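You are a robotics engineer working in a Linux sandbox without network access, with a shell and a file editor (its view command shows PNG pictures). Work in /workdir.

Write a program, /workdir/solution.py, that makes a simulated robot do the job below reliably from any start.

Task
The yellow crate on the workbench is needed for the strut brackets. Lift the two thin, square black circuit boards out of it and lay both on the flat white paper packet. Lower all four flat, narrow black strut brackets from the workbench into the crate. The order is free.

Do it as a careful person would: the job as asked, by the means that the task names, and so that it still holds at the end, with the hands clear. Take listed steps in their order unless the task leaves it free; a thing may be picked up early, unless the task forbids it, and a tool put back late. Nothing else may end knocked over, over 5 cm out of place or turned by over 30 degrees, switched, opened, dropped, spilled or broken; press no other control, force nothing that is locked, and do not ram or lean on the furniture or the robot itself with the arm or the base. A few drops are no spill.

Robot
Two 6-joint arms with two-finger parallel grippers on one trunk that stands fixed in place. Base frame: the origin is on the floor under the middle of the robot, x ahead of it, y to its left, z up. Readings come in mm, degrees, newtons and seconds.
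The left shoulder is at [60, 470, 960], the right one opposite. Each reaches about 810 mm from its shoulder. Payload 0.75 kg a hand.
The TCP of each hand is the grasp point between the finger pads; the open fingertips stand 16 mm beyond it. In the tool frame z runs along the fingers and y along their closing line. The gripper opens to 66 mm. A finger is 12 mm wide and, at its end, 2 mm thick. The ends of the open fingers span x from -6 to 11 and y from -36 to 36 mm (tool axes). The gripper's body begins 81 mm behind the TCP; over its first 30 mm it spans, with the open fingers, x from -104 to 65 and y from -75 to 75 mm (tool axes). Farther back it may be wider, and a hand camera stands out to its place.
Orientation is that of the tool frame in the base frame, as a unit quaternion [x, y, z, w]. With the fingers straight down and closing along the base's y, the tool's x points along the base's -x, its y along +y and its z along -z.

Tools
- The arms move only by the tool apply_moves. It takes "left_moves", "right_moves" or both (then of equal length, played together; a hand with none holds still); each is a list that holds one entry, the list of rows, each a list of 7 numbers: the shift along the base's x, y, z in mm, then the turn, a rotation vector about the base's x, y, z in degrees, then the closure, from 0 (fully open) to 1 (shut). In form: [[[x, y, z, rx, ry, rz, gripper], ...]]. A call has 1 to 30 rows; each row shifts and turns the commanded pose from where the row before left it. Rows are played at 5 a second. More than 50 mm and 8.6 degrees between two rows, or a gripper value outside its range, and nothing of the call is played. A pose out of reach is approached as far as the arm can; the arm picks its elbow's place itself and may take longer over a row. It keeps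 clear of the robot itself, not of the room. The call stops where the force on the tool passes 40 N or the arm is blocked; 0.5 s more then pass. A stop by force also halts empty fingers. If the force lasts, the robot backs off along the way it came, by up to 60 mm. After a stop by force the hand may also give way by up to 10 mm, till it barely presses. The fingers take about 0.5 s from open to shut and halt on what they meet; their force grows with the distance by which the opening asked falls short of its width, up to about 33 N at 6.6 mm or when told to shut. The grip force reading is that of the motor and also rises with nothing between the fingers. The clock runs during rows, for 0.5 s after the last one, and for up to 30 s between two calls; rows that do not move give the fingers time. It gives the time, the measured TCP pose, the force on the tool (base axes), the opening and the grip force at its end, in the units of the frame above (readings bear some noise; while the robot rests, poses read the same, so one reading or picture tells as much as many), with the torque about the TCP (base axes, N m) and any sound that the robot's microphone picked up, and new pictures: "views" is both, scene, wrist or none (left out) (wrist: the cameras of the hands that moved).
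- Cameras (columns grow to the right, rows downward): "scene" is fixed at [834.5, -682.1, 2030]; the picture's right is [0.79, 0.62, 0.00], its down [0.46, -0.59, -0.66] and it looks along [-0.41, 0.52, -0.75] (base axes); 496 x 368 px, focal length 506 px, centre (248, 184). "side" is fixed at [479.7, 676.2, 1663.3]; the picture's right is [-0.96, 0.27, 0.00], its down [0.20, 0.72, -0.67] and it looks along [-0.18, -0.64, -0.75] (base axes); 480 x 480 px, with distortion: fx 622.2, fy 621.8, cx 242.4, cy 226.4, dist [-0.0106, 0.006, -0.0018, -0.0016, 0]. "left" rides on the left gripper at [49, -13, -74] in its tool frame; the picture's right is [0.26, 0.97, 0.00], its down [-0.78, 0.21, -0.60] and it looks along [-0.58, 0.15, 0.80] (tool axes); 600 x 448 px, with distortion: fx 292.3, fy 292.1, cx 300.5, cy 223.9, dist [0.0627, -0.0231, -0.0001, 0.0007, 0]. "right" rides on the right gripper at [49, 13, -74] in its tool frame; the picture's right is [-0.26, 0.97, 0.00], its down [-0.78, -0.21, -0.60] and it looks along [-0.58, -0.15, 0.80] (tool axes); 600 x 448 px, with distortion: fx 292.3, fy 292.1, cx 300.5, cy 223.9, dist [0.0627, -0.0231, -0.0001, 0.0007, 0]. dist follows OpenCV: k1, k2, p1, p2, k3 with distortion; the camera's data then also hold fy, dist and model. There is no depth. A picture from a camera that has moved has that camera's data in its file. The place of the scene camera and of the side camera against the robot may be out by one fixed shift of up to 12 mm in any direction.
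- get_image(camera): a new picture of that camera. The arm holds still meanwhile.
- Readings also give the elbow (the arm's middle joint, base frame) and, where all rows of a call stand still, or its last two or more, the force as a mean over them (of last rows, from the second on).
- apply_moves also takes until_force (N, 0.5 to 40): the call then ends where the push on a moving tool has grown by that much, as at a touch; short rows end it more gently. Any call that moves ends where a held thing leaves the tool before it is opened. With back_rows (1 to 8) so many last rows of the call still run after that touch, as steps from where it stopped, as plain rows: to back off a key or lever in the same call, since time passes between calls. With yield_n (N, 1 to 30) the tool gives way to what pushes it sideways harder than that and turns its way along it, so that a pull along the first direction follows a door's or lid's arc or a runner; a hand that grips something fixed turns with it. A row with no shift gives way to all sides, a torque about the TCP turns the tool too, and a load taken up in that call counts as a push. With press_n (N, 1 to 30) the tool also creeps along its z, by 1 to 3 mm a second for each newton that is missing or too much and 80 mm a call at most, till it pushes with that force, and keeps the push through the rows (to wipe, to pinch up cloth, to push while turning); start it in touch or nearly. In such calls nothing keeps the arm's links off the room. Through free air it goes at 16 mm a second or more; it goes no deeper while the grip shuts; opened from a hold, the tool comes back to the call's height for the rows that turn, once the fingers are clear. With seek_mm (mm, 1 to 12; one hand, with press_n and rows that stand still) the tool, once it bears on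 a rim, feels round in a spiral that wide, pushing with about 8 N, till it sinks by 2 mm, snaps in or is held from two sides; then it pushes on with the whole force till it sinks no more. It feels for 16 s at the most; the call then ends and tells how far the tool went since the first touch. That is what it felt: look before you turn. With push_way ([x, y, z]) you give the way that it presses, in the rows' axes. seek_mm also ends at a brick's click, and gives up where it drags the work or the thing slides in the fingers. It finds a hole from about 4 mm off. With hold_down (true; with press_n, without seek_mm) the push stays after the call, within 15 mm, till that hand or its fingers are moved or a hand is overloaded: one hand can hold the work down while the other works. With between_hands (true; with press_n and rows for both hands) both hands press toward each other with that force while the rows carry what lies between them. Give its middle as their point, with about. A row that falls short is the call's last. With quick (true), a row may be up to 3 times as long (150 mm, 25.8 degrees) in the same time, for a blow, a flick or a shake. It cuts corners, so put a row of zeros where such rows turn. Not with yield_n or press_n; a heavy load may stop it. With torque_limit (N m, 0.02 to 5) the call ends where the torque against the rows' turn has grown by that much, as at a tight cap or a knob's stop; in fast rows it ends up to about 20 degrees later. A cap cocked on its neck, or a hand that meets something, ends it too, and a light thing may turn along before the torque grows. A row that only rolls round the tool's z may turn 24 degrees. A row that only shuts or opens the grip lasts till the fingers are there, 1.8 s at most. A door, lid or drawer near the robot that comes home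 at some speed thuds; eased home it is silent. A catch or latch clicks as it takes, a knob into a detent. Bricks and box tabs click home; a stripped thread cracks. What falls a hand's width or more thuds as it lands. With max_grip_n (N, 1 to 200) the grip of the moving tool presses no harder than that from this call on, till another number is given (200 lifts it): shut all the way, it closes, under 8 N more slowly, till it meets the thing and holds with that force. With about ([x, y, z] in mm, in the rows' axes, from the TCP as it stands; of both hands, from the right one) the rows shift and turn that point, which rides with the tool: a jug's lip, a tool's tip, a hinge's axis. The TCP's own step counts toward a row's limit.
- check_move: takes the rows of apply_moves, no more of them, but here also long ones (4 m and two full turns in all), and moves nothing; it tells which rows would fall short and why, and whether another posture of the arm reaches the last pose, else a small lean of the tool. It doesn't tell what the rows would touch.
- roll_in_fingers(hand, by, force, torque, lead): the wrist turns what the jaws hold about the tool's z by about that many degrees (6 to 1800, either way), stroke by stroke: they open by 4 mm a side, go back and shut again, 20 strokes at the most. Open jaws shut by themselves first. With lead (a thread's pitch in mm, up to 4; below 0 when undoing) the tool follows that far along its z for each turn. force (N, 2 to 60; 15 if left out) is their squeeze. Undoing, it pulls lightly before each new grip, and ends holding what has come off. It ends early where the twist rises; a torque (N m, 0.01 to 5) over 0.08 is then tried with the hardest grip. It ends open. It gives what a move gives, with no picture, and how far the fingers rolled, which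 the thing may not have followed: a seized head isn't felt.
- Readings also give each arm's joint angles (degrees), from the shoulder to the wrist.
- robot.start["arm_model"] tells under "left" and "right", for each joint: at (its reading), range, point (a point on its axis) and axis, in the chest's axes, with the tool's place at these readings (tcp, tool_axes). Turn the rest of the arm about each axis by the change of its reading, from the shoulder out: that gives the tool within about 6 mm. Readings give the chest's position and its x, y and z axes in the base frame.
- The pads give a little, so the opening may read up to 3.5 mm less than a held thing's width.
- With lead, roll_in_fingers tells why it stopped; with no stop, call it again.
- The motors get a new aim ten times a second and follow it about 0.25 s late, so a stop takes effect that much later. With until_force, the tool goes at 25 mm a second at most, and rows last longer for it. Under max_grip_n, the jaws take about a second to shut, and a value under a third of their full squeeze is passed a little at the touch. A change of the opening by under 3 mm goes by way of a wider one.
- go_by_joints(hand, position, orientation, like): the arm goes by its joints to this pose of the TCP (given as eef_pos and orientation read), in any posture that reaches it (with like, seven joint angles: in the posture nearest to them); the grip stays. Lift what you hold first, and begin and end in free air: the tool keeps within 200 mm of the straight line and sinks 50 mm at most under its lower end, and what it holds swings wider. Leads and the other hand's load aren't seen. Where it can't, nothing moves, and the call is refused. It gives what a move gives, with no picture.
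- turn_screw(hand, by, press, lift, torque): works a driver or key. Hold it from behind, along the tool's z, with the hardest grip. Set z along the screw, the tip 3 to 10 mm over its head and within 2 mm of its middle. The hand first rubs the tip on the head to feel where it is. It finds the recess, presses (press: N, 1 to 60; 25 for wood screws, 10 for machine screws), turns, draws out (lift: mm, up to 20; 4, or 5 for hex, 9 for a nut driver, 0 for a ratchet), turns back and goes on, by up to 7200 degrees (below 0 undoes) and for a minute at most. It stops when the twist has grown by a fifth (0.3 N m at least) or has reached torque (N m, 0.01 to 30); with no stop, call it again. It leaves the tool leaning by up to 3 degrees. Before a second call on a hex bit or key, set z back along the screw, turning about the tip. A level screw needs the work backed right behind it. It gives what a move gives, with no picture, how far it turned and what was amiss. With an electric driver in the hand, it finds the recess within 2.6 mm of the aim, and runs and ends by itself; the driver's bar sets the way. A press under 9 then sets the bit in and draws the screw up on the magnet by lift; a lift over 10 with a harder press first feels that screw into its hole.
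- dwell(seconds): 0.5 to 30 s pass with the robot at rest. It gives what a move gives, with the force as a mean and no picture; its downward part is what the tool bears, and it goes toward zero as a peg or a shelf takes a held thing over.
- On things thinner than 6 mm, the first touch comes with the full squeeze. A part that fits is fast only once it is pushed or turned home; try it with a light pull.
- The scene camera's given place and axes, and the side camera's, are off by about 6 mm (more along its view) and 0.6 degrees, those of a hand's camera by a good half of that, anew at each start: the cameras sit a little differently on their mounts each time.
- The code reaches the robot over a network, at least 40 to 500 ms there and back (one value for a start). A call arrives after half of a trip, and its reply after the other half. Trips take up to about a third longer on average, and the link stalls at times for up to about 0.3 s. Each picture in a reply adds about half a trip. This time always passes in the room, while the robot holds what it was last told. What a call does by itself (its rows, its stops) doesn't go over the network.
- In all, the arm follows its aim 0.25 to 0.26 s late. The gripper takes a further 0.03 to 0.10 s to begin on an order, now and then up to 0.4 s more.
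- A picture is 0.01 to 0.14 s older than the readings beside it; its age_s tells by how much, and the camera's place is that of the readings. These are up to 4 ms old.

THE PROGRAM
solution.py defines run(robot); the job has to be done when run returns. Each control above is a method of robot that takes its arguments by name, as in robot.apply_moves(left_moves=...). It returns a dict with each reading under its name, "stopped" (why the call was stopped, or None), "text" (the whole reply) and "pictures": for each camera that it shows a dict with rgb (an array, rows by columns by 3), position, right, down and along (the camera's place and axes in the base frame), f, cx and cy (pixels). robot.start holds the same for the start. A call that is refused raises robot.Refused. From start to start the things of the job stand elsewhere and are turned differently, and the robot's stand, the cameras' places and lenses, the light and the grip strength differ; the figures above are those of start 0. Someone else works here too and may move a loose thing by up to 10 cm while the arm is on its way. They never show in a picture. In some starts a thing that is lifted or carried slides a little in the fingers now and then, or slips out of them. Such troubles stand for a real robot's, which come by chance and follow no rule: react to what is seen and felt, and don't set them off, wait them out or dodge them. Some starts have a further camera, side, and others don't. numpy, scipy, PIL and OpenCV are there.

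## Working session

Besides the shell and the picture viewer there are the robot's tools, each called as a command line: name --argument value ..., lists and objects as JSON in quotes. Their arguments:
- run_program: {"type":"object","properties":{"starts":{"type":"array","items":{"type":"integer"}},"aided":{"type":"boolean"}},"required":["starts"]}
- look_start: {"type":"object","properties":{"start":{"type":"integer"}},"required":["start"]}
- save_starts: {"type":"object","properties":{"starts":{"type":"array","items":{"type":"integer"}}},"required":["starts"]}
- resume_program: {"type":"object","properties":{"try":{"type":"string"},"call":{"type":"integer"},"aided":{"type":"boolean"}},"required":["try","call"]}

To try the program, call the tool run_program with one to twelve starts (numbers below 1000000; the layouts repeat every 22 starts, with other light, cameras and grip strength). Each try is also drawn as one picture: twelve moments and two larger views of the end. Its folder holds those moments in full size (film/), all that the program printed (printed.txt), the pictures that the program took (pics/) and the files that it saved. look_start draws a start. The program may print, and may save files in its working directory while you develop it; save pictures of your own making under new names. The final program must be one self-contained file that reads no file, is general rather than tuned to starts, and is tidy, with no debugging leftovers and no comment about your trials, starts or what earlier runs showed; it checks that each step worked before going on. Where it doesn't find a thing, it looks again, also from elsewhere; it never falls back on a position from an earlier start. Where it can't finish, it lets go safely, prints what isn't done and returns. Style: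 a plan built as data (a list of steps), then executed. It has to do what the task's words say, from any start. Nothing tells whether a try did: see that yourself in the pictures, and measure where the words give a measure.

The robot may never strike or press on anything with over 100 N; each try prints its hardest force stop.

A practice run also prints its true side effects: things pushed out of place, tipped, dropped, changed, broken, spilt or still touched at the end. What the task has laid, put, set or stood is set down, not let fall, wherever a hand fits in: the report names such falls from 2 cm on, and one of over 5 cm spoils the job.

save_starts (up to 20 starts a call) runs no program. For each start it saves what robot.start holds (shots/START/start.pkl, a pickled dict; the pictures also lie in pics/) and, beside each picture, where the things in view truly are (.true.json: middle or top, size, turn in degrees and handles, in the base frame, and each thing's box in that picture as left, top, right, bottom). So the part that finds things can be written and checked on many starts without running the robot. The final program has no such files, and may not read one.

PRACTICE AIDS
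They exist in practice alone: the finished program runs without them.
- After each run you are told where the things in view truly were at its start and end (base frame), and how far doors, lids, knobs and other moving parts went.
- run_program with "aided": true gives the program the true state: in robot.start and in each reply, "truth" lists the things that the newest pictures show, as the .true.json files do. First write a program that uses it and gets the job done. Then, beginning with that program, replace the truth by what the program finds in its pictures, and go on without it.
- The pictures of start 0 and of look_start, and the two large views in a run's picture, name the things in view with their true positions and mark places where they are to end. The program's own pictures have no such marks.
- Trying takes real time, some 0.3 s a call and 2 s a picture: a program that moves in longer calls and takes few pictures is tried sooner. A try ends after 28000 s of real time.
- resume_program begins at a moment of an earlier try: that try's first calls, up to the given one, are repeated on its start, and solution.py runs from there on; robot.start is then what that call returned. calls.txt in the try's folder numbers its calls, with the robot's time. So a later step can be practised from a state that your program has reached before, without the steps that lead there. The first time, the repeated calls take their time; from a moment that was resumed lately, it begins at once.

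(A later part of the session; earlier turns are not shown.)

run_program --starts '[440,441,442,443,444,445,446,447,448,449,450,452]'

```text
start 440: the program ran to its end; ended at 352 s after 182 calls; force stops 0; side effects: none; picture: runs/047_start440/film.png
truly, at the start (base frame, mm): square sensor board middle [272.0, 173.0, 907.0], turned -45.0 degrees; white packet middle [522.0, 255.0, 902.0], turned -113.0 degrees; square sensor board middle [307.0, 208.0, 908.0], turned -45.0 degrees; strut bracket middle [410.0, 123.0, 904.0], turned -174.0 degrees; yellow crate middle [289.0, 190.0, 936.0], turned -45.0 degrees; strut bracket middle [432.0, 164.0, 904.0], turned -81.0 degrees; strut bracket middle [462.0, 132.0, 904.0], turned -82.0 degrees; strut bracket middle [442.0, 79.0, 904.0], turned -79.0 degrees; nut bag middle [364.0, 341.0, 909.0], turned -18.0 degrees; lock nut middle [400.0, 317.0, 902.0], turned -45.0 degrees; lock nut middle [399.0, 329.0, 902.0], turned -25.0 degrees; round pod lid middle [616.0, 449.0, 1014.0], turned -17.0 degrees; parachute pod middle [616.0, 449.0, 955.0], turned -17.0 degrees
truly, at the end (base frame, mm): square sensor board middle [551.0, 241.0, 907.0], turned 68.0 degrees; white packet middle [521.0, 254.0, 902.0], turned -113.0 degrees; square sensor board middle [491.0, 267.0, 907.0], turned 66.0 degrees; strut bracket middle [303.0, 218.0, 908.0], turned -132.0 degrees; yellow crate middle [291.0, 186.0, 935.0], turned -43.0 degrees; strut bracket middle [258.0, 175.0, 908.0], turned -134.0 degrees; strut bracket middle [282.0, 151.0, 908.0], turned -134.0 degrees; strut bracket middle [323.0, 200.0, 908.0], turned 44.0 degrees; nut bag middle [364.0, 342.0, 909.0], turned -18.0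 degrees; lock nut middle [399.0, 329.0, 902.0], turned -25.0 degrees; lock nut middle [400.0, 317.0, 902.0], turned -45.0 degrees; round pod lid middle [616.0, 449.0, 1014.0], turned -17.0 degrees; parachute pod middle [616.0, 449.0, 955.0], turned -17.0 degrees
The job is done.

start 441: the program ran to its end; ended at 350 s after 180 calls; force stops 0; side effects: none; picture: runs/047_start441/film.png
truly, at the start (base frame, mm): square sensor board middle [414.0, -70.0, 907.0], turned -90.0 degrees; white packet middle [627.0, -196.0, 902.0], turned -108.0 degrees; square sensor board middle [465.0, -70.0, 908.0], turned -90.0 degrees; strut bracket middle [477.0, -203.0, 904.0], turned 141.0 degrees; yellow crate middle [439.0, -70.0, 936.0], turned -90.0 degrees; strut bracket middle [522.0, -190.0, 904.0], turned -126.0 degrees; strut bracket middle [520.0, -234.0, 904.0], turned -127.0 degrees; strut bracket middle [469.0, -257.0, 904.0], turned -124.0 degrees
truly, at the end (base frame, mm): square sensor board middle [644.0, -218.0, 907.0], turned -87.0 degrees; white packet middle [627.0, -198.0, 902.0], turned -108.0 degrees; square sensor board middle [598.0, -194.0, 907.0], turned -92.0 degrees; strut bracket middle [404.0, -52.0, 908.0], turned -173.0 degrees; yellow crate middle [438.0, -68.0, 935.0], turned -90.0 degrees; strut bracket middle [407.0, -86.0, 908.0], turned -180.0 degrees; strut bracket middle [471.0, -82.0, 908.0], turned -178.0 degrees; strut bracket middle [468.0, -51.0, 908.0], turned -178.0 degrees
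The job is done.

start 442: the program ran to its end; ended at 325 s after 191 calls; force stops 0; side effects: none; picture: runs/047_start442/film.png
truly, at the start (base frame, mm): square sensor board middle [364.0, -20.0, 907.0], turned -90.0 degrees; white packet middle [566.0, -156.0, 902.0], turned -179.0 degrees; square sensor board middle [415.0, -20.0, 908.0], turned -90.0 degrees; strut bracket middle [427.0, -153.0, 904.0], turned 141.0 degrees; yellow crate middle [389.0, -20.0, 936.0], turned -90.0 degrees; strut bracket middle [472.0, -140.0, 904.0], turned -126.0 degrees; strut bracket middle [470.0, -184.0, 904.0], turned -127.0 degrees; strut bracket middle [419.0, -207.0, 904.0], turned -124.0 degrees; nut bag middle [548.0, 34.0, 909.0], turned -63.0 degrees
truly, at the end (base frame, mm): square sensor board middle [556.0, -131.0, 907.0], turned -76.0 degrees; white packet middle [566.0, -156.0, 902.0], turned -179.0 degrees; square sensor board middle [561.0, -188.0, 907.0], turned -83.0 degrees; strut bracket middle [356.0, 0.0, 908.0], turned -180.0 degrees; yellow crate middle [388.0, -16.0, 935.0], turned -88.0 degrees; strut bracket middle [359.0, -29.0, 908.0], turned -178.0 degrees; strut bracket middle [422.0, -33.0, 908.0], turned -178.0 degrees; strut bracket middle [419.0, 2.0, 908.0], turned -178.0 degrees; hex driver middle [372.0, -757.0, 909.0], turned 73.0 degrees; hex driver middle [489.0, -766.0, 908.0], turned 4.0 degrees; cap screw middle [445.0, -813.0, 915.0], turned 55.0 degrees
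The job is done.

start 443: the program ran to its end; ended at 318 s after 185 calls; force stops 0; side effects: none; picture: runs/047_start443/film.png
truly, at the start (base frame, mm): square sensor board middle [364.0, -20.0, 907.0], turned -90.0 degrees; white packet middle [588.0, -145.0, 902.0], turned 19.0 degrees; square sensor board middle [415.0, -20.0, 908.0], turned -90.0 degrees; strut bracket middle [427.0, -153.0, 904.0], turned 141.0 degrees; yellow crate middle [389.0, -20.0, 936.0], turned -90.0 degrees; strut bracket middle [472.0, -140.0, 904.0], turned -126.0 degrees; strut bracket middle [470.0, -184.0, 904.0], turned -127.0 degrees; strut bracket middle [419.0, -207.0, 904.0], turned -124.0 degrees; nut bag middle [548.0, 34.0, 909.0], turned -63.0 degrees
truly, at the end (base frame, mm): square sensor board middle [567.0, -124.0, 907.0], turned -68.0 degrees; white packet middle [590.0, -149.0, 902.0], turned 19.0 degrees; square sensor board middle [589.0, -180.0, 907.0], turned -66.0 degrees; strut bracket middle [358.0, 3.0, 908.0], turned 177.0 degrees; yellow crate middle [386.0, -15.0, 935.0], turned -93.0 degrees; strut bracket middle [355.0, -31.0, 908.0], turned 174.0 degrees; strut bracket middle [418.0, -31.0, 908.0], turned 177.0 degrees; strut bracket middle [418.0, 0.0, 908.0], turned 180.0 degrees; hex driver middle [372.0, -757.0, 909.0], turned 73.0 degrees; hex driver middle [489.0, -766.0, 908.0], turned 4.0 degrees
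The job is done.

start 444: the program ran to its end; ended at 309 s after 184 calls; force stops 0; side effects: none; picture: runs/047_start444/film.png
truly, at the start (base frame, mm): square sensor board middle [364.0, -70.0, 907.0], turned -90.0 degrees; white packet middle [565.0, -202.0, 902.0], turned -173.0 degrees; square sensor board middle [415.0, -70.0, 908.0], turned -90.0 degrees; strut bracket middle [427.0, -203.0, 904.0], turned 141.0 degrees; yellow crate middle [389.0, -70.0, 936.0], turned -90.0 degrees; strut bracket middle [472.0, -190.0, 904.0], turned -126.0 degrees; strut bracket middle [470.0, -234.0, 904.0], turned -127.0 degrees; strut bracket middle [419.0, -257.0, 904.0], turned -124.0 degrees
truly, at the end (base frame, mm): square sensor board middle [556.0, -174.0, 907.0], turned -79.0 degrees; white packet middle [566.0, -204.0, 902.0], turned -173.0 degrees; square sensor board middle [569.0, -235.0, 907.0], turned -79.0 degrees; strut bracket middle [357.0, -82.0, 908.0], turned -180.0 degrees; yellow crate middle [388.0, -65.0, 935.0], turned -89.0 degrees; strut bracket middle [417.0, -81.0, 908.0], turned -178.0 degrees; strut bracket middle [357.0, -51.0, 908.0], turned -178.0 degrees; strut bracket middle [424.0, -46.0, 908.0], turned -177.0 degrees
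The job is done.

start 445: the program ran to its end; ended at 363 s after 182 calls; force stops 0; side effects: none; picture: runs/047_start445/film.png
truly, at the start (base frame, mm): square sensor board middle [364.0, -20.0, 907.0], turned -90.0 degrees; white packet middle [563.0, -225.0, 902.0], turned 9.0 degrees; square sensor board middle [415.0, -20.0, 908.0], turned -90.0 degrees; strut bracket middle [427.0, -153.0, 904.0], turned 141.0 degrees; yellow crate middle [389.0, -20.0, 936.0], turned -90.0 degrees; strut bracket middle [472.0, -140.0, 904.0], turned -126.0 degrees; strut bracket middle [470.0, -184.0, 904.0], turned -127.0 degrees; strut bracket middle [419.0, -207.0, 904.0], turned -124.0 degrees
truly, at the end (base frame, mm): square sensor board middle [553.0, -197.0, 907.0], turned -77.0 degrees; white packet middle [563.0, -227.0, 902.0], turned 9.0 degrees; square sensor board middle [567.0, -257.0, 907.0], turned -78.0 degrees; strut bracket middle [356.0, -5.0, 908.0], turned 179.0 degrees; yellow crate middle [386.0, -18.0, 935.0], turned -89.0 degrees; strut bracket middle [357.0, -34.0, 908.0], turned -178.0 degrees; strut bracket middle [420.0, -34.0, 908.0], turned -177.0 degrees; strut bracket middle [417.0, -1.0, 908.0], turned -177.0 degrees; cap screw middle [438.0, -732.0, 902.0], turned 111.0 degrees; hex driver middle [372.0, -757.0, 909.0], turned 73.0 degrees; hex driver middle [489.0, -766.0, 908.0], turned 4.0 degrees; cap screw middle [447.0, -798.0, 919.0], turned -85.0 degrees; cap screw middle [450.0, -805.0, 918.0], turned 120.0 degrees; cap screw middle [461.0, -806.0, 919.0], turned 7.0 degrees; cap screw middle [445.0, -813.0, 915.0], turned 55.0 degrees; cap screw middle [454.0, -813.0, 918.0], turned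 80.0 degrees
The job is done.

start 446: the program ran to its end; ended at 369 s after 192 calls; force stops 0; side effects: none; picture: runs/047_start446/film.png
truly, at the start (base frame, mm): square sensor board middle [364.0, -20.0, 907.0], turned -90.0 degrees; white packet middle [587.0, -134.0, 902.0], turned -73.0 degrees; square sensor board middle [415.0, -20.0, 908.0], turned -90.0 degrees; strut bracket middle [427.0, -153.0, 904.0], turned 141.0 degrees; yellow crate middle [389.0, -20.0, 936.0], turned -90.0 degrees; strut bracket middle [472.0, -140.0, 904.0], turned -126.0 degrees; strut bracket middle [470.0, -184.0, 904.0], turned -127.0 degrees; strut bracket middle [419.0, -207.0, 904.0], turned -124.0 degrees; nut bag middle [548.0, 34.0, 909.0], turned -63.0 degrees
truly, at the end (base frame, mm): square sensor board middle [606.0, -130.0, 907.0], turned -63.0 degrees; white packet middle [588.0, -135.0, 902.0], turned -73.0 degrees; square sensor board middle [559.0, -143.0, 907.0], turned -66.0 degrees; strut bracket middle [357.0, 1.0, 908.0], turned -177.0 degrees; yellow crate middle [388.0, -17.0, 935.0], turned -89.0 degrees; strut bracket middle [421.0, -34.0, 908.0], turned 180.0 degrees; strut bracket middle [419.0, 0.0, 908.0], turned -175.0 degrees; strut bracket middle [359.0, -31.0, 908.0], turned 179.0 degrees; hex driver middle [372.0, -757.0, 909.0], turned 73.0 degrees; hex driver middle [489.0, -766.0, 908.0], turned 4.0 degrees; cap screw middle [445.0, -813.0, 915.0], turned 55.0 degrees
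The job is done.

start 447: the program ran to its end; ended at 325 s after 196 calls; force stops 0; side effects: none; picture: runs/047_start447/film.png
truly, at the start (base frame, mm): square sensor board middle [364.0, -20.0, 907.0], turned -90.0 degrees; white packet middle [580.0, -156.0, 902.0], turned 108.0 degrees; square sensor board middle [415.0, -20.0, 908.0], turned -90.0 degrees; strut bracket middle [427.0, -153.0, 904.0], turned 141.0 degrees; yellow crate middle [389.0, -20.0, 936.0], turned -90.0 degrees; strut bracket middle [472.0, -140.0, 904.0], turned -126.0 degrees; strut bracket middle [470.0, -184.0, 904.0], turned -127.0 degrees; strut bracket middle [419.0, -207.0, 904.0], turned -124.0 degrees; nut bag middle [548.0, 34.0, 909.0], turned -63.0 degrees
truly, at the end (base frame, mm): square sensor board middle [600.0, -147.0, 907.0], turned -64.0 degrees; white packet middle [580.0, -155.0, 902.0], turned 108.0 degrees; square sensor board middle [547.0, -163.0, 907.0], turned -69.0 degrees; strut bracket middle [359.0, -34.0, 908.0], turned -177.0 degrees; yellow crate middle [388.0, -18.0, 935.0], turned -87.0 degrees; strut bracket middle [356.0, -2.0, 908.0], turned -177.0 degrees; strut bracket middle [421.0, -32.0, 908.0], turned -175.0 degrees; strut bracket middle [418.0, 1.0, 908.0], turned -173.0 degrees; cap screw middle [438.0, -732.0, 902.0], turned 111.0 degrees; hex driver middle [372.0, -757.0, 909.0], turned 73.0 degrees; hex driver middle [489.0, -766.0, 908.0], turned 4.0 degrees; cap screw middle [447.0, -798.0, 919.0], turned -85.0 degrees; cap screw middle [450.0, -805.0, 918.0], turned 120.0 degrees; cap screw middle [445.0, -813.0, 915.0], turned 55.0 degrees; cap screw middle [454.0, -813.0, 918.0], turned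 80.0 degrees; cap screw middle [451.0, -820.0, 920.0], turned 82.0 degrees
The job is done.

start 448: the program ran to its end; ended at 381 s after 215 calls; force stops 0; side effects: none; picture: runs/047_start448/film.png
truly, at the start (base frame, mm): square sensor board middle [414.0, 30.0, 907.0], turned -90.0 degrees; white packet middle [635.0, -160.0, 902.0], turned -172.0 degrees; square sensor board middle [465.0, 30.0, 908.0], turned -90.0 degrees; strut bracket middle [477.0, -103.0, 904.0], turned 141.0 degrees; yellow crate middle [439.0, 30.0, 936.0], turned -90.0 degrees; strut bracket middle [522.0, -90.0, 904.0], turned -126.0 degrees; strut bracket middle [520.0, -133.0, 904.0], turned -127.0 degrees; strut bracket middle [469.0, -156.0, 904.0], turned -124.0 degrees; nut bag middle [598.0, 84.0, 909.0], turned -63.0 degrees
truly, at the end (base frame, mm): square sensor board middle [630.0, -192.0, 907.0], turned -71.0 degrees; white packet middle [636.0, -161.0, 902.0], turned -172.0 degrees; square sensor board middle [618.0, -137.0, 907.0], turned -70.0 degrees; strut bracket middle [474.0, 12.0, 908.0], turned 3.0 degrees; yellow crate middle [438.0, 29.0, 935.0], turned -89.0 degrees; strut bracket middle [410.0, 48.0, 908.0], turned -49.0 degrees; strut bracket middle [472.0, 46.0, 908.0], turned -171.0 degrees; strut bracket middle [410.0, 13.0, 908.0], turned -176.0 degrees; hex driver middle [422.0, -707.0, 909.0], turned 73.0 degrees; hex driver middle [539.0, -715.0, 908.0], turned 4.0 degrees; screw drawer middle [538.0, -757.0, 923.0], turned -76.0 degrees
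The job is done.

start 449: the program ran to its end; ended at 382 s after 201 calls; force stops 0; side effects: none; picture: runs/047_start449/film.png
truly, at the start (base frame, mm): square sensor board middle [364.0, -20.0, 907.0], turned -90.0 degrees; white packet middle [575.0, -228.0, 902.0], turned -155.0 degrees; square sensor board middle [415.0, -20.0, 908.0], turned -90.0 degrees; strut bracket middle [427.0, -153.0, 904.0], turned 141.0 degrees; yellow crate middle [389.0, -20.0, 936.0], turned -90.0 degrees; strut bracket middle [472.0, -140.0, 904.0], turned -126.0 degrees; strut bracket middle [470.0, -184.0, 904.0], turned -127.0 degrees; strut bracket middle [419.0, -207.0, 904.0], turned -124.0 degrees
truly, at the end (base frame, mm): square sensor board middle [560.0, -203.0, 907.0], turned -63.0 degrees; white packet middle [575.0, -229.0, 902.0], turned -155.0 degrees; square sensor board middle [588.0, -256.0, 907.0], turned -66.0 degrees; strut bracket middle [355.0, -2.0, 908.0], turned 179.0 degrees; yellow crate middle [386.0, -19.0, 935.0], turned -89.0 degrees; strut bracket middle [357.0, -35.0, 908.0], turned -178.0 degrees; strut bracket middle [422.0, -31.0, 908.0], turned 179.0 degrees; strut bracket middle [418.0, -2.0, 908.0], turned -177.0 degrees; hex driver middle [372.0, -757.0, 909.0], turned 73.0 degrees; hex driver middle [489.0, -766.0, 908.0], turned 4.0 degrees
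The job is done.

start 450: the program ran to its end; ended at 327 s after 183 calls; force stops 0; side effects: none; picture: runs/047_start450/film.png
truly, at the start (base frame, mm): square sensor board middle [364.0, -20.0, 907.0], turned -90.0 degrees; white packet middle [569.0, -250.0, 902.0], turned -81.0 degrees; square sensor board middle [415.0, -20.0, 908.0], turned -90.0 degrees; strut bracket middle [427.0, -153.0, 904.0], turned 141.0 degrees; yellow crate middle [389.0, -20.0, 936.0], turned -90.0 degrees; strut bracket middle [472.0, -140.0, 904.0], turned -126.0 degrees; strut bracket middle [470.0, -183.0, 904.0], turned -127.0 degrees; strut bracket middle [419.0, -206.0, 904.0], turned -124.0 degrees
truly, at the end (base frame, mm): square sensor board middle [541.0, -254.0, 907.0], turned -80.0 degrees; white packet middle [569.0, -249.0, 902.0], turned -82.0 degrees; square sensor board middle [601.0, -244.0, 907.0], turned -80.0 degrees; strut bracket middle [356.0, -32.0, 908.0], turned -180.0 degrees; yellow crate middle [387.0, -15.0, 935.0], turned -89.0 degrees; strut bracket middle [357.0, 0.0, 908.0], turned -176.0 degrees; strut bracket middle [420.0, 3.0, 908.0], turned -174.0 degrees; strut bracket middle [418.0, -30.0, 908.0], turned -177.0 degrees; hex driver middle [372.0, -757.0, 909.0], turned 73.0 degrees; hex driver middle [489.0, -765.0, 908.0], turned 4.0 degrees
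The job is done.

start 452: the program ran to its end; ended at 357 s after 193 calls; force stops 0; side effects: none; picture: runs/047_start452/film.png
truly, at the start (base frame, mm): square sensor board middle [414.0, -20.0, 907.0], turned -90.0 degrees; white packet middle [627.0, -188.0, 902.0], turned -148.0 degrees; square sensor board middle [465.0, -20.0, 908.0], turned -90.0 degrees; strut bracket middle [477.0, -153.0, 904.0], turned 141.0 degrees; yellow crate middle [439.0, -20.0, 936.0], turned -90.0 degrees; strut bracket middle [522.0, -140.0, 904.0], turned -126.0 degrees; strut bracket middle [520.0, -184.0, 904.0], turned -127.0 degrees; strut bracket middle [469.0, -207.0, 904.0], turned -124.0 degrees
truly, at the end (base frame, mm): square sensor board middle [596.0, -170.0, 907.0], turned -63.0 degrees; white packet middle [628.0, -189.0, 902.0], turned -148.0 degrees; square sensor board middle [632.0, -218.0, 907.0], turned -62.0 degrees; strut bracket middle [477.0, -37.0, 908.0], turned -179.0 degrees; yellow crate middle [438.0, -23.0, 935.0], turned -87.0 degrees; strut bracket middle [417.0, -36.0, 908.0], turned -177.0 degrees; strut bracket middle [471.0, -6.0, 908.0], turned -174.0 degrees; strut bracket middle [408.0, -6.0, 908.0], turned -174.0 degrees; hex driver middle [422.0, -757.0, 909.0], turned 73.0 degrees; hex driver middle [539.0, -766.0, 908.0], turned 4.0 degrees
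The job is done.
```

run_program --starts '[451,453,454,455,456,457,458,459,460,461,90210,777777]'

```text
start 451: the program ran to its end; ended at 306 s after 186 calls; force stops 0; side effects: none; picture: runs/048_start451/film.png
truly, at the start (base frame, mm): square sensor board middle [364.0, -20.0, 907.0], turned -90.0 degrees; white packet middle [570.0, -138.0, 902.0], turned 166.0 degrees; square sensor board middle [415.0, -20.0, 908.0], turned -90.0 degrees; strut bracket middle [427.0, -153.0, 904.0], turned 141.0 degrees; yellow crate middle [389.0, -20.0, 936.0], turned -90.0 degrees; strut bracket middle [472.0, -140.0, 904.0], turned -126.0 degrees; strut bracket middle [470.0, -184.0, 904.0], turned -127.0 degrees; strut bracket middle [419.0, -207.0, 904.0], turned -124.0 degrees; nut bag middle [548.0, 34.0, 909.0], turned -63.0 degrees
truly, at the end (base frame, mm): square sensor board middle [567.0, -117.0, 907.0], turned -73.0 degrees; white packet middle [571.0, -143.0, 902.0], turned 167.0 degrees; square sensor board middle [561.0, -169.0, 907.0], turned -93.0 degrees; strut bracket middle [356.0, 0.0, 908.0], turned -178.0 degrees; yellow crate middle [390.0, -14.0, 935.0], turned -87.0 degrees; strut bracket middle [363.0, -32.0, 908.0], turned -174.0 degrees; strut bracket middle [424.0, -26.0, 908.0], turned -174.0 degrees; strut bracket middle [420.0, 4.0, 908.0], turned -174.0 degrees; cap screw middle [438.0, -732.0, 902.0], turned 111.0 degrees; hex driver middle [372.0, -757.0, 909.0], turned 73.0 degrees; hex driver middle [489.0, -766.0, 908.0], turned 4.0 degrees; cap screw middle [447.0, -798.0, 919.0], turned -85.0 degrees; cap screw middle [450.0, -805.0, 918.0], turned 120.0 degrees; cap screw middle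 [445.0, -813.0, 915.0], turned 55.0 degrees; cap screw middle [454.0, -813.0, 918.0], turned 80.0 degrees
The job is done.

start 453: the program ran to its end; ended at 352 s after 205 calls; force stops 0; side effects: none; picture: runs/048_start453/film.png
truly, at the start (base frame, mm): square sensor board middle [364.0, -20.0, 907.0], turned -90.0 degrees; white packet middle [580.0, -245.0, 902.0], turned -148.0 degrees; square sensor board middle [415.0, -20.0, 908.0], turned -90.0 degrees; strut bracket middle [427.0, -153.0, 904.0], turned 141.0 degrees; yellow crate middle [389.0, -20.0, 936.0], turned -90.0 degrees; strut bracket middle [472.0, -140.0, 904.0], turned -126.0 degrees; strut bracket middle [470.0, -183.0, 904.0], turned -127.0 degrees; strut bracket middle [419.0, -206.0, 904.0], turned -124.0 degrees; nut bag middle [548.0, 34.0, 909.0], turned -63.0 degrees
truly, at the end (base frame, mm): square sensor board middle [598.0, -268.0, 907.0], turned -60.0 degrees; white packet middle [580.0, -245.0, 902.0], turned -148.0 degrees; square sensor board middle [562.0, -217.0, 907.0], turned -58.0 degrees; strut bracket middle [353.0, 8.0, 908.0], turned -179.0 degrees; yellow crate middle [388.0, -6.0, 935.0], turned -89.0 degrees; strut bracket middle [356.0, -24.0, 908.0], turned -180.0 degrees; strut bracket middle [419.0, -22.0, 908.0], turned -175.0 degrees; strut bracket middle [420.0, 12.0, 908.0], turned -178.0 degrees; cap screw middle [438.0, -732.0, 902.0], turned 111.0 degrees; hex driver middle [372.0, -757.0, 909.0], turned 73.0 degrees; hex driver middle [489.0, -765.0, 908.0], turned 4.0 degrees; cap screw middle [447.0, -798.0, 919.0], turned -84.0 degrees; cap screw middle [450.0, -805.0, 918.0], turned 120.0 degrees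; cap screw middle [445.0, -813.0, 915.0], turned 55.0 degrees; cap screw middle [454.0, -813.0, 918.0], turned 80.0 degrees; cap screw middle [451.0, -820.0, 920.0], turned 82.0 degrees
lay board 2 on the packet: stopped in row 9 (right hand): the held thing left the tool; the commanded pose is now the measured one
The job is done.

start 454: the program ran to its end; ended at 345 s after 183 calls; force stops 0; side effects: none; picture: runs/048_start454/film.png
truly, at the start (base frame, mm): square sensor board middle [364.0, -20.0, 907.0], turned -90.0 degrees; white packet middle [586.0, -168.0, 902.0], turned 53.0 degrees; square sensor board middle [415.0, -20.0, 908.0], turned -90.0 degrees; strut bracket middle [427.0, -153.0, 904.0], turned 141.0 degrees; yellow crate middle [389.0, -20.0, 936.0], turned -90.0 degrees; strut bracket middle [472.0, -140.0, 904.0], turned -126.0 degrees; strut bracket middle [470.0, -184.0, 904.0], turned -127.0 degrees; strut bracket middle [419.0, -207.0, 904.0], turned -124.0 degrees; nut bag middle [548.0, 34.0, 909.0], turned -63.0 degrees
truly, at the end (base frame, mm): square sensor board middle [599.0, -192.0, 907.0], turned -50.0 degrees; white packet middle [585.0, -166.0, 902.0], turned 53.0 degrees; square sensor board middle [558.0, -150.0, 907.0], turned -45.0 degrees; strut bracket middle [357.0, -1.0, 908.0], turned -176.0 degrees; yellow crate middle [389.0, -15.0, 935.0], turned -87.0 degrees; strut bracket middle [359.0, -32.0, 908.0], turned -178.0 degrees; strut bracket middle [425.0, -28.0, 908.0], turned -176.0 degrees; strut bracket middle [420.0, 3.0, 908.0], turned -178.0 degrees; cap screw middle [438.0, -732.0, 902.0], turned 111.0 degrees; hex driver middle [372.0, -757.0, 909.0],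 turned 73.0 degrees; hex driver middle [489.0, -766.0, 908.0], turned 4.0 degrees; cap screw middle [447.0, -798.0, 919.0], turned -85.0 degrees; cap screw middle [450.0, -805.0, 918.0], turned 120.0 degrees; cap screw middle [466.0, -796.0, 915.0], turned -46.0 degrees; cap screw middle [461.0, -806.0, 919.0], turned 7.0 degrees; cap screw middle [445.0, -813.0, 915.0], turned 55.0 degrees
The job is done.

start 455: the program ran to its end; ended at 325 s after 175 calls; force stops 0; side effects: none; picture: runs/048_start455/film.png
truly, at the start (base frame, mm): square sensor board middle [314.0, -70.0, 907.0], turned -90.0 degrees; white packet middle [523.0, -247.0, 902.0], turned 13.0 degrees; square sensor board middle [365.0, -70.0, 908.0], turned -90.0 degrees; strut bracket middle [377.0, -203.0, 904.0], turned 141.0 degrees; yellow crate middle [339.0, -70.0, 936.0], turned -90.0 degrees; strut bracket middle [422.0, -190.0, 904.0], turned -126.0 degrees; strut bracket middle [420.0, -233.0, 904.0], turned -127.0 degrees; strut bracket middle [369.0, -257.0, 904.0], turned -124.0 degrees; nut bag middle [498.0, -16.0, 909.0], turned -63.0 degrees
truly, at the end (base frame, mm): square sensor board middle [518.0, -221.0, 907.0], turned -73.0 degrees; white packet middle [524.0, -250.0, 902.0], turned 13.0 degrees; square sensor board middle [530.0, -278.0, 907.0], turned -77.0 degrees; strut bracket middle [307.0, -86.0, 908.0], turned 180.0 degrees; yellow crate middle [338.0, -69.0, 935.0], turned -89.0 degrees; strut bracket middle [368.0, -86.0, 908.0], turned 179.0 degrees; strut bracket middle [308.0, -54.0, 908.0], turned -178.0 degrees; strut bracket middle [369.0, -52.0, 908.0], turned -177.0 degrees; cap screw middle [388.0, -782.0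, 902.0], turned 111.0 degrees; hex driver middle [439.0, -816.0, 908.0], turned 4.0 degrees
The job is done.

start 456: the program ran to its end; ended at 322 s after 191 calls; force stops 0; side effects: none; picture: runs/048_start456/film.png
truly, at the start (base frame, mm): square sensor board middle [364.0, -70.0, 907.0], turned -90.0 degrees; white packet middle [583.0, -278.0, 902.0], turned -163.0 degrees; square sensor board middle [415.0, -70.0, 908.0], turned -90.0 degrees; strut bracket middle [427.0, -203.0, 904.0], turned 141.0 degrees; yellow crate middle [389.0, -70.0, 936.0], turned -90.0 degrees; strut bracket middle [472.0, -190.0, 904.0], turned -126.0 degrees; strut bracket middle [470.0, -234.0, 904.0], turned -127.0 degrees; strut bracket middle [419.0, -257.0, 904.0], turned -124.0 degrees; nut bag middle [548.0, -16.0, 909.0], turned -63.0 degrees
truly, at the end (base frame, mm): square sensor board middle [573.0, -249.0, 907.0], turned -71.0 degrees; white packet middle [583.0, -278.0, 902.0], turned -163.0 degrees; square sensor board middle [590.0, -308.0, 907.0], turned -74.0 degrees; strut bracket middle [356.0, -81.0, 908.0], turned 180.0 degrees; yellow crate middle [388.0, -67.0, 935.0], turned -90.0 degrees; strut bracket middle [420.0, -81.0, 908.0], turned 177.0 degrees; strut bracket middle [356.0, -51.0, 908.0], turned -177.0 degrees; strut bracket middle [417.0, -52.0, 908.0], turned 179.0 degrees; cap screw middle [438.0, -782.0, 902.0], turned 111.0 degrees
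The job is done.

start 457: the program ran to its end; ended at 335 s after 182 calls; force stops 0; side effects: none; picture: runs/048_start457/film.png
truly, at the start (base frame, mm): square sensor board middle [364.0, -20.0, 907.0], turned -90.0 degrees; white packet middle [581.0, -148.0, 902.0], turned 78.0 degrees; square sensor board middle [415.0, -20.0, 908.0], turned -90.0 degrees; strut bracket middle [427.0, -153.0, 904.0], turned 141.0 degrees; yellow crate middle [389.0, -20.0, 936.0], turned -90.0 degrees; strut bracket middle [472.0, -140.0, 904.0], turned -126.0 degrees; strut bracket middle [470.0, -183.0, 904.0], turned -127.0 degrees; strut bracket middle [419.0, -206.0, 904.0], turned -124.0 degrees; nut bag middle [548.0, 34.0, 909.0], turned -63.0 degrees
truly, at the end (base frame, mm): square sensor board middle [600.0, -162.0, 907.0], turned -36.0 degrees; white packet middle [578.0, -146.0, 902.0], turned 78.0 degrees; square sensor board middle [549.0, -142.0, 907.0], turned -26.0 degrees; strut bracket middle [359.0, 2.0, 908.0], turned -180.0 degrees; yellow crate middle [389.0, -14.0, 935.0], turned -89.0 degrees; strut bracket middle [357.0, -32.0, 908.0], turned -179.0 degrees; strut bracket middle [421.0, -30.0, 908.0], turned 179.0 degrees; strut bracket middle [418.0, 4.0, 908.0], turned -180.0 degrees; hex driver middle [372.0, -757.0, 909.0], turned 73.0 degrees; hex driver middle [489.0, -765.0, 908.0], turned 4.0 degrees
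The job is done.

start 458: the program ran to its end; ended at 385 s after 180 calls; force stops 0; side effects: none; picture: runs/048_start458/film.png
truly, at the start (base frame, mm): square sensor board middle [364.0, -20.0, 907.0], turned -90.0 degrees; white packet middle [580.0, -139.0, 902.0], turned 163.0 degrees; square sensor board middle [415.0, -20.0, 908.0], turned -90.0 degrees; strut bracket middle [427.0, -153.0, 904.0], turned 141.0 degrees; yellow crate middle [389.0, -20.0, 936.0], turned -90.0 degrees; strut bracket middle [472.0, -140.0, 904.0], turned -126.0 degrees; strut bracket middle [470.0, -183.0, 904.0], turned -127.0 degrees; strut bracket middle [419.0, -206.0, 904.0], turned -124.0 degrees; nut bag middle [548.0, 34.0, 909.0], turned -63.0 degrees
truly, at the end (base frame, mm): square sensor board middle [574.0, -106.0, 907.0], turned -42.0 degrees; white packet middle [578.0, -138.0, 902.0], turned 163.0 degrees; square sensor board middle [569.0, -162.0, 907.0], turned -29.0 degrees; strut bracket middle [356.0, 1.0, 908.0], turned -176.0 degrees; yellow crate middle [389.0, -16.0, 935.0], turned -88.0 degrees; strut bracket middle [422.0, -29.0, 908.0], turned -179.0 degrees; strut bracket middle [419.0, -1.0, 908.0], turned -175.0 degrees; strut bracket middle [360.0, -32.0, 908.0], turned -177.0 degrees; hex driver middle [372.0, -757.0, 909.0], turned 73.0 degrees; hex driver middle [489.0, -765.0, 908.0], turned 4.0 degrees
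The job is done.

start 459: the program ran to its end; ended at 321 s after 200 calls; force stops 0; side effects: none; picture: runs/048_start459/film.png
truly, at the start (base frame, mm): square sensor board middle [414.0, -20.0, 907.0], turned -90.0 degrees; white packet middle [601.0, -222.0, 902.0], turned 176.0 degrees; square sensor board middle [465.0, -20.0, 908.0], turned -90.0 degrees; strut bracket middle [477.0, -153.0, 904.0], turned 141.0 degrees; yellow crate middle [439.0, -20.0, 936.0], turned -90.0 degrees; strut bracket middle [522.0, -140.0, 904.0], turned -126.0 degrees; strut bracket middle [520.0, -183.0, 904.0], turned -127.0 degrees; strut bracket middle [469.0, -206.0, 904.0], turned -124.0 degrees
truly, at the end (base frame, mm): square sensor board middle [590.0, -254.0, 907.0], turned -90.0 degrees; white packet middle [601.0, -222.0, 902.0], turned 176.0 degrees; square sensor board middle [591.0, -193.0, 907.0], turned -84.0 degrees; strut bracket middle [476.0, -29.0, 908.0], turned -179.0 degrees; yellow crate middle [439.0, -13.0, 935.0], turned -87.0 degrees; strut bracket middle [409.0, 2.0, 908.0], turned -175.0 degrees; strut bracket middle [471.0, 3.0, 908.0], turned -166.0 degrees; strut bracket middle [411.0, -28.0, 908.0], turned -177.0 degrees; hex driver middle [422.0, -757.0, 909.0], turned 73.0 degrees; hex driver middle [539.0, -765.0, 908.0], turned 4.0 degrees
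The job is done.

start 460: the program ran to its end; ended at 300 s after 179 calls; force stops 0; side effects: none; picture: runs/048_start460/film.png
truly, at the start (base frame, mm): square sensor board middle [364.0, -20.0, 907.0], turned -90.0 degrees; white packet middle [553.0, -129.0, 902.0], turned -179.0 degrees; square sensor board middle [415.0, -20.0, 908.0], turned -90.0 degrees; strut bracket middle [427.0, -153.0, 904.0], turned 141.0 degrees; yellow crate middle [389.0, -20.0, 936.0], turned -90.0 degrees; strut bracket middle [472.0, -140.0, 904.0], turned -126.0 degrees; strut bracket middle [470.0, -184.0, 904.0], turned -127.0 degrees; strut bracket middle [419.0, -207.0, 904.0], turned -124.0 degrees; nut bag middle [548.0, 34.0, 909.0], turned -63.0 degrees
truly, at the end (base frame, mm): square sensor board middle [543.0, -104.0, 907.0], turned -72.0 degrees; white packet middle [553.0, -130.0, 902.0], turned -179.0 degrees; square sensor board middle [554.0, -159.0, 907.0], turned -83.0 degrees; strut bracket middle [358.0, -33.0, 908.0], turned -177.0 degrees; yellow crate middle [389.0, -15.0, 935.0], turned -89.0 degrees; strut bracket middle [355.0, -1.0, 908.0], turned -178.0 degrees; strut bracket middle [417.0, -31.0, 908.0], turned -179.0 degrees; strut bracket middle [419.0, 1.0, 908.0], turned -178.0 degrees; hex driver middle [372.0, -757.0, 909.0], turned 73.0 degrees; hex driver middle [489.0, -766.0, 908.0], turned 4.0 degrees; cap screw middle [445.0, -813.0, 915.0], turned 55.0 degrees
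The job is done.

start 461: the program ran to its end; ended at 339 s after 203 calls; force stops 0; side effects: none; picture: runs/048_start461/film.png
truly, at the start (base frame, mm): square sensor board middle [414.0, -70.0, 907.0], turned -90.0 degrees; white packet middle [639.0, -284.0, 902.0], turned 76.0 degrees; square sensor board middle [465.0, -70.0, 908.0], turned -90.0 degrees; strut bracket middle [477.0, -203.0, 904.0], turned 141.0 degrees; yellow crate middle [439.0, -70.0, 936.0], turned -90.0 degrees; strut bracket middle [522.0, -190.0, 904.0], turned -126.0 degrees; strut bracket middle [520.0, -233.0, 904.0], turned -127.0 degrees; strut bracket middle [469.0, -256.0, 904.0], turned -124.0 degrees
truly, at the end (base frame, mm): square sensor board middle [669.0, -291.0, 907.0], turned -95.0 degrees; white packet middle [641.0, -282.0, 902.0], turned 76.0 degrees; square sensor board middle [613.0, -276.0, 907.0], turned -95.0 degrees; strut bracket middle [471.0, -87.0, 908.0], turned -178.0 degrees; yellow crate middle [437.0, -72.0, 935.0], turned -88.0 degrees; strut bracket middle [407.0, -87.0, 908.0], turned 179.0 degrees; strut bracket middle [407.0, -58.0, 908.0], turned -178.0 degrees; strut bracket middle [473.0, -54.0, 908.0], turned -180.0 degrees
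lay board 2 on the packet: stopped in row 25 (right hand): the held thing left the tool; the commanded pose is now the measured one
The job is done.

start 90210: the program ran to its end; ended at 419 s after 251 calls; force stops 0; side effects: none; picture: runs/048_start90210/film.png
truly, at the start (base frame, mm): square sensor board middle [364.0, -20.0, 907.0], turned -90.0 degrees; white packet middle [569.0, -250.0, 902.0], turned -81.0 degrees; square sensor board middle [415.0, -20.0, 908.0], turned -90.0 degrees; strut bracket middle [427.0, -153.0, 904.0], turned 141.0 degrees; yellow crate middle [389.0, -20.0, 936.0], turned -90.0 degrees; strut bracket middle [472.0, -140.0, 904.0], turned -126.0 degrees; strut bracket middle [470.0, -184.0, 904.0], turned -127.0 degrees; strut bracket middle [419.0, -207.0, 904.0], turned -124.0 degrees; nut bag middle [548.0, 34.0, 909.0], turned -63.0 degrees
truly, at the end (base frame, mm): square sensor board middle [537.0, -254.0, 907.0], turned -83.0 degrees; white packet middle [570.0, -251.0, 902.0], turned -81.0 degrees; square sensor board middle [598.0, -248.0, 907.0], turned -79.0 degrees; strut bracket middle [358.0, -34.0, 908.0], turned 180.0 degrees; yellow crate middle [392.0, -15.0, 935.0], turned -89.0 degrees; strut bracket middle [362.0, 3.0, 908.0], turned -177.0 degrees; strut bracket middle [423.0, -29.0, 908.0], turned -178.0 degrees; strut bracket middle [423.0, 5.0, 908.0], turned -175.0 degrees; hex driver middle [372.0, -757.0, 909.0], turned 73.0 degrees; hex driver middle [489.0, -766.0, 908.0], turned 4.0 degrees
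lay board 2 on the packet: stopped in row 5 (right hand): the held thing left the tool; the commanded pose is now the measured one
lay board 2 on the packet: the hand has no room at the board
lay board 2 on the packet: stopped in row 17 (right hand): the held thing left the tool; the commanded pose is now the measured one
lay board 2 on the packet: the hand has no room at the board
The job is done.

start 777777: the program ran to its end; ended at 299 s after 182 calls; force stops 0; side effects: none; picture: runs/048_start777777/film.png
truly, at the start (base frame, mm): square sensor board middle [364.0, -20.0, 907.0], turned -90.0 degrees; white packet middle [570.0, -138.0, 902.0], turned 166.0 degrees; square sensor board middle [415.0, -20.0, 908.0], turned -90.0 degrees; strut bracket middle [427.0, -153.0, 904.0], turned 141.0 degrees; yellow crate middle [389.0, -20.0, 936.0], turned -90.0 degrees; strut bracket middle [472.0, -140.0, 904.0], turned -126.0 degrees; strut bracket middle [470.0, -184.0, 904.0], turned -127.0 degrees; strut bracket middle [419.0, -207.0, 904.0], turned -124.0 degrees; nut bag middle [548.0, 34.0, 909.0], turned -63.0 degrees
truly, at the end (base frame, mm): square sensor board middle [562.0, -116.0, 907.0], turned -36.0 degrees; white packet middle [570.0, -139.0, 902.0], turned 167.0 degrees; square sensor board middle [563.0, -170.0, 907.0], turned -92.0 degrees; strut bracket middle [352.0, -2.0, 908.0], turned 179.0 degrees; yellow crate middle [387.0, -17.0, 935.0], turned -91.0 degrees; strut bracket middle [357.0, -34.0, 908.0], turned 179.0 degrees; strut bracket middle [416.0, -37.0, 908.0], turned 174.0 degrees; strut bracket middle [420.0, -2.0, 908.0], turned -178.0 degrees; cap screw middle [438.0, -732.0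, 902.0], turned 111.0 degrees; hex driver middle [372.0, -757.0, 909.0], turned 73.0 degrees; hex driver middle [489.0, -766.0, 908.0], turned 4.0 degrees; cap screw middle [447.0, -798.0, 919.0], turned -85.0 degrees; cap screw middle [450.0, -805.0, 918.0], turned 120.0 degrees; cap screw middle [461.0, -806.0, 919.0], turned 7.0 degrees; cap screw middle [445.0, -813.0, 915.0], turned 55.0 degrees; cap screw middle [454.0, -813.0, 918.0], turned 80.0 degrees
The job is done.
```

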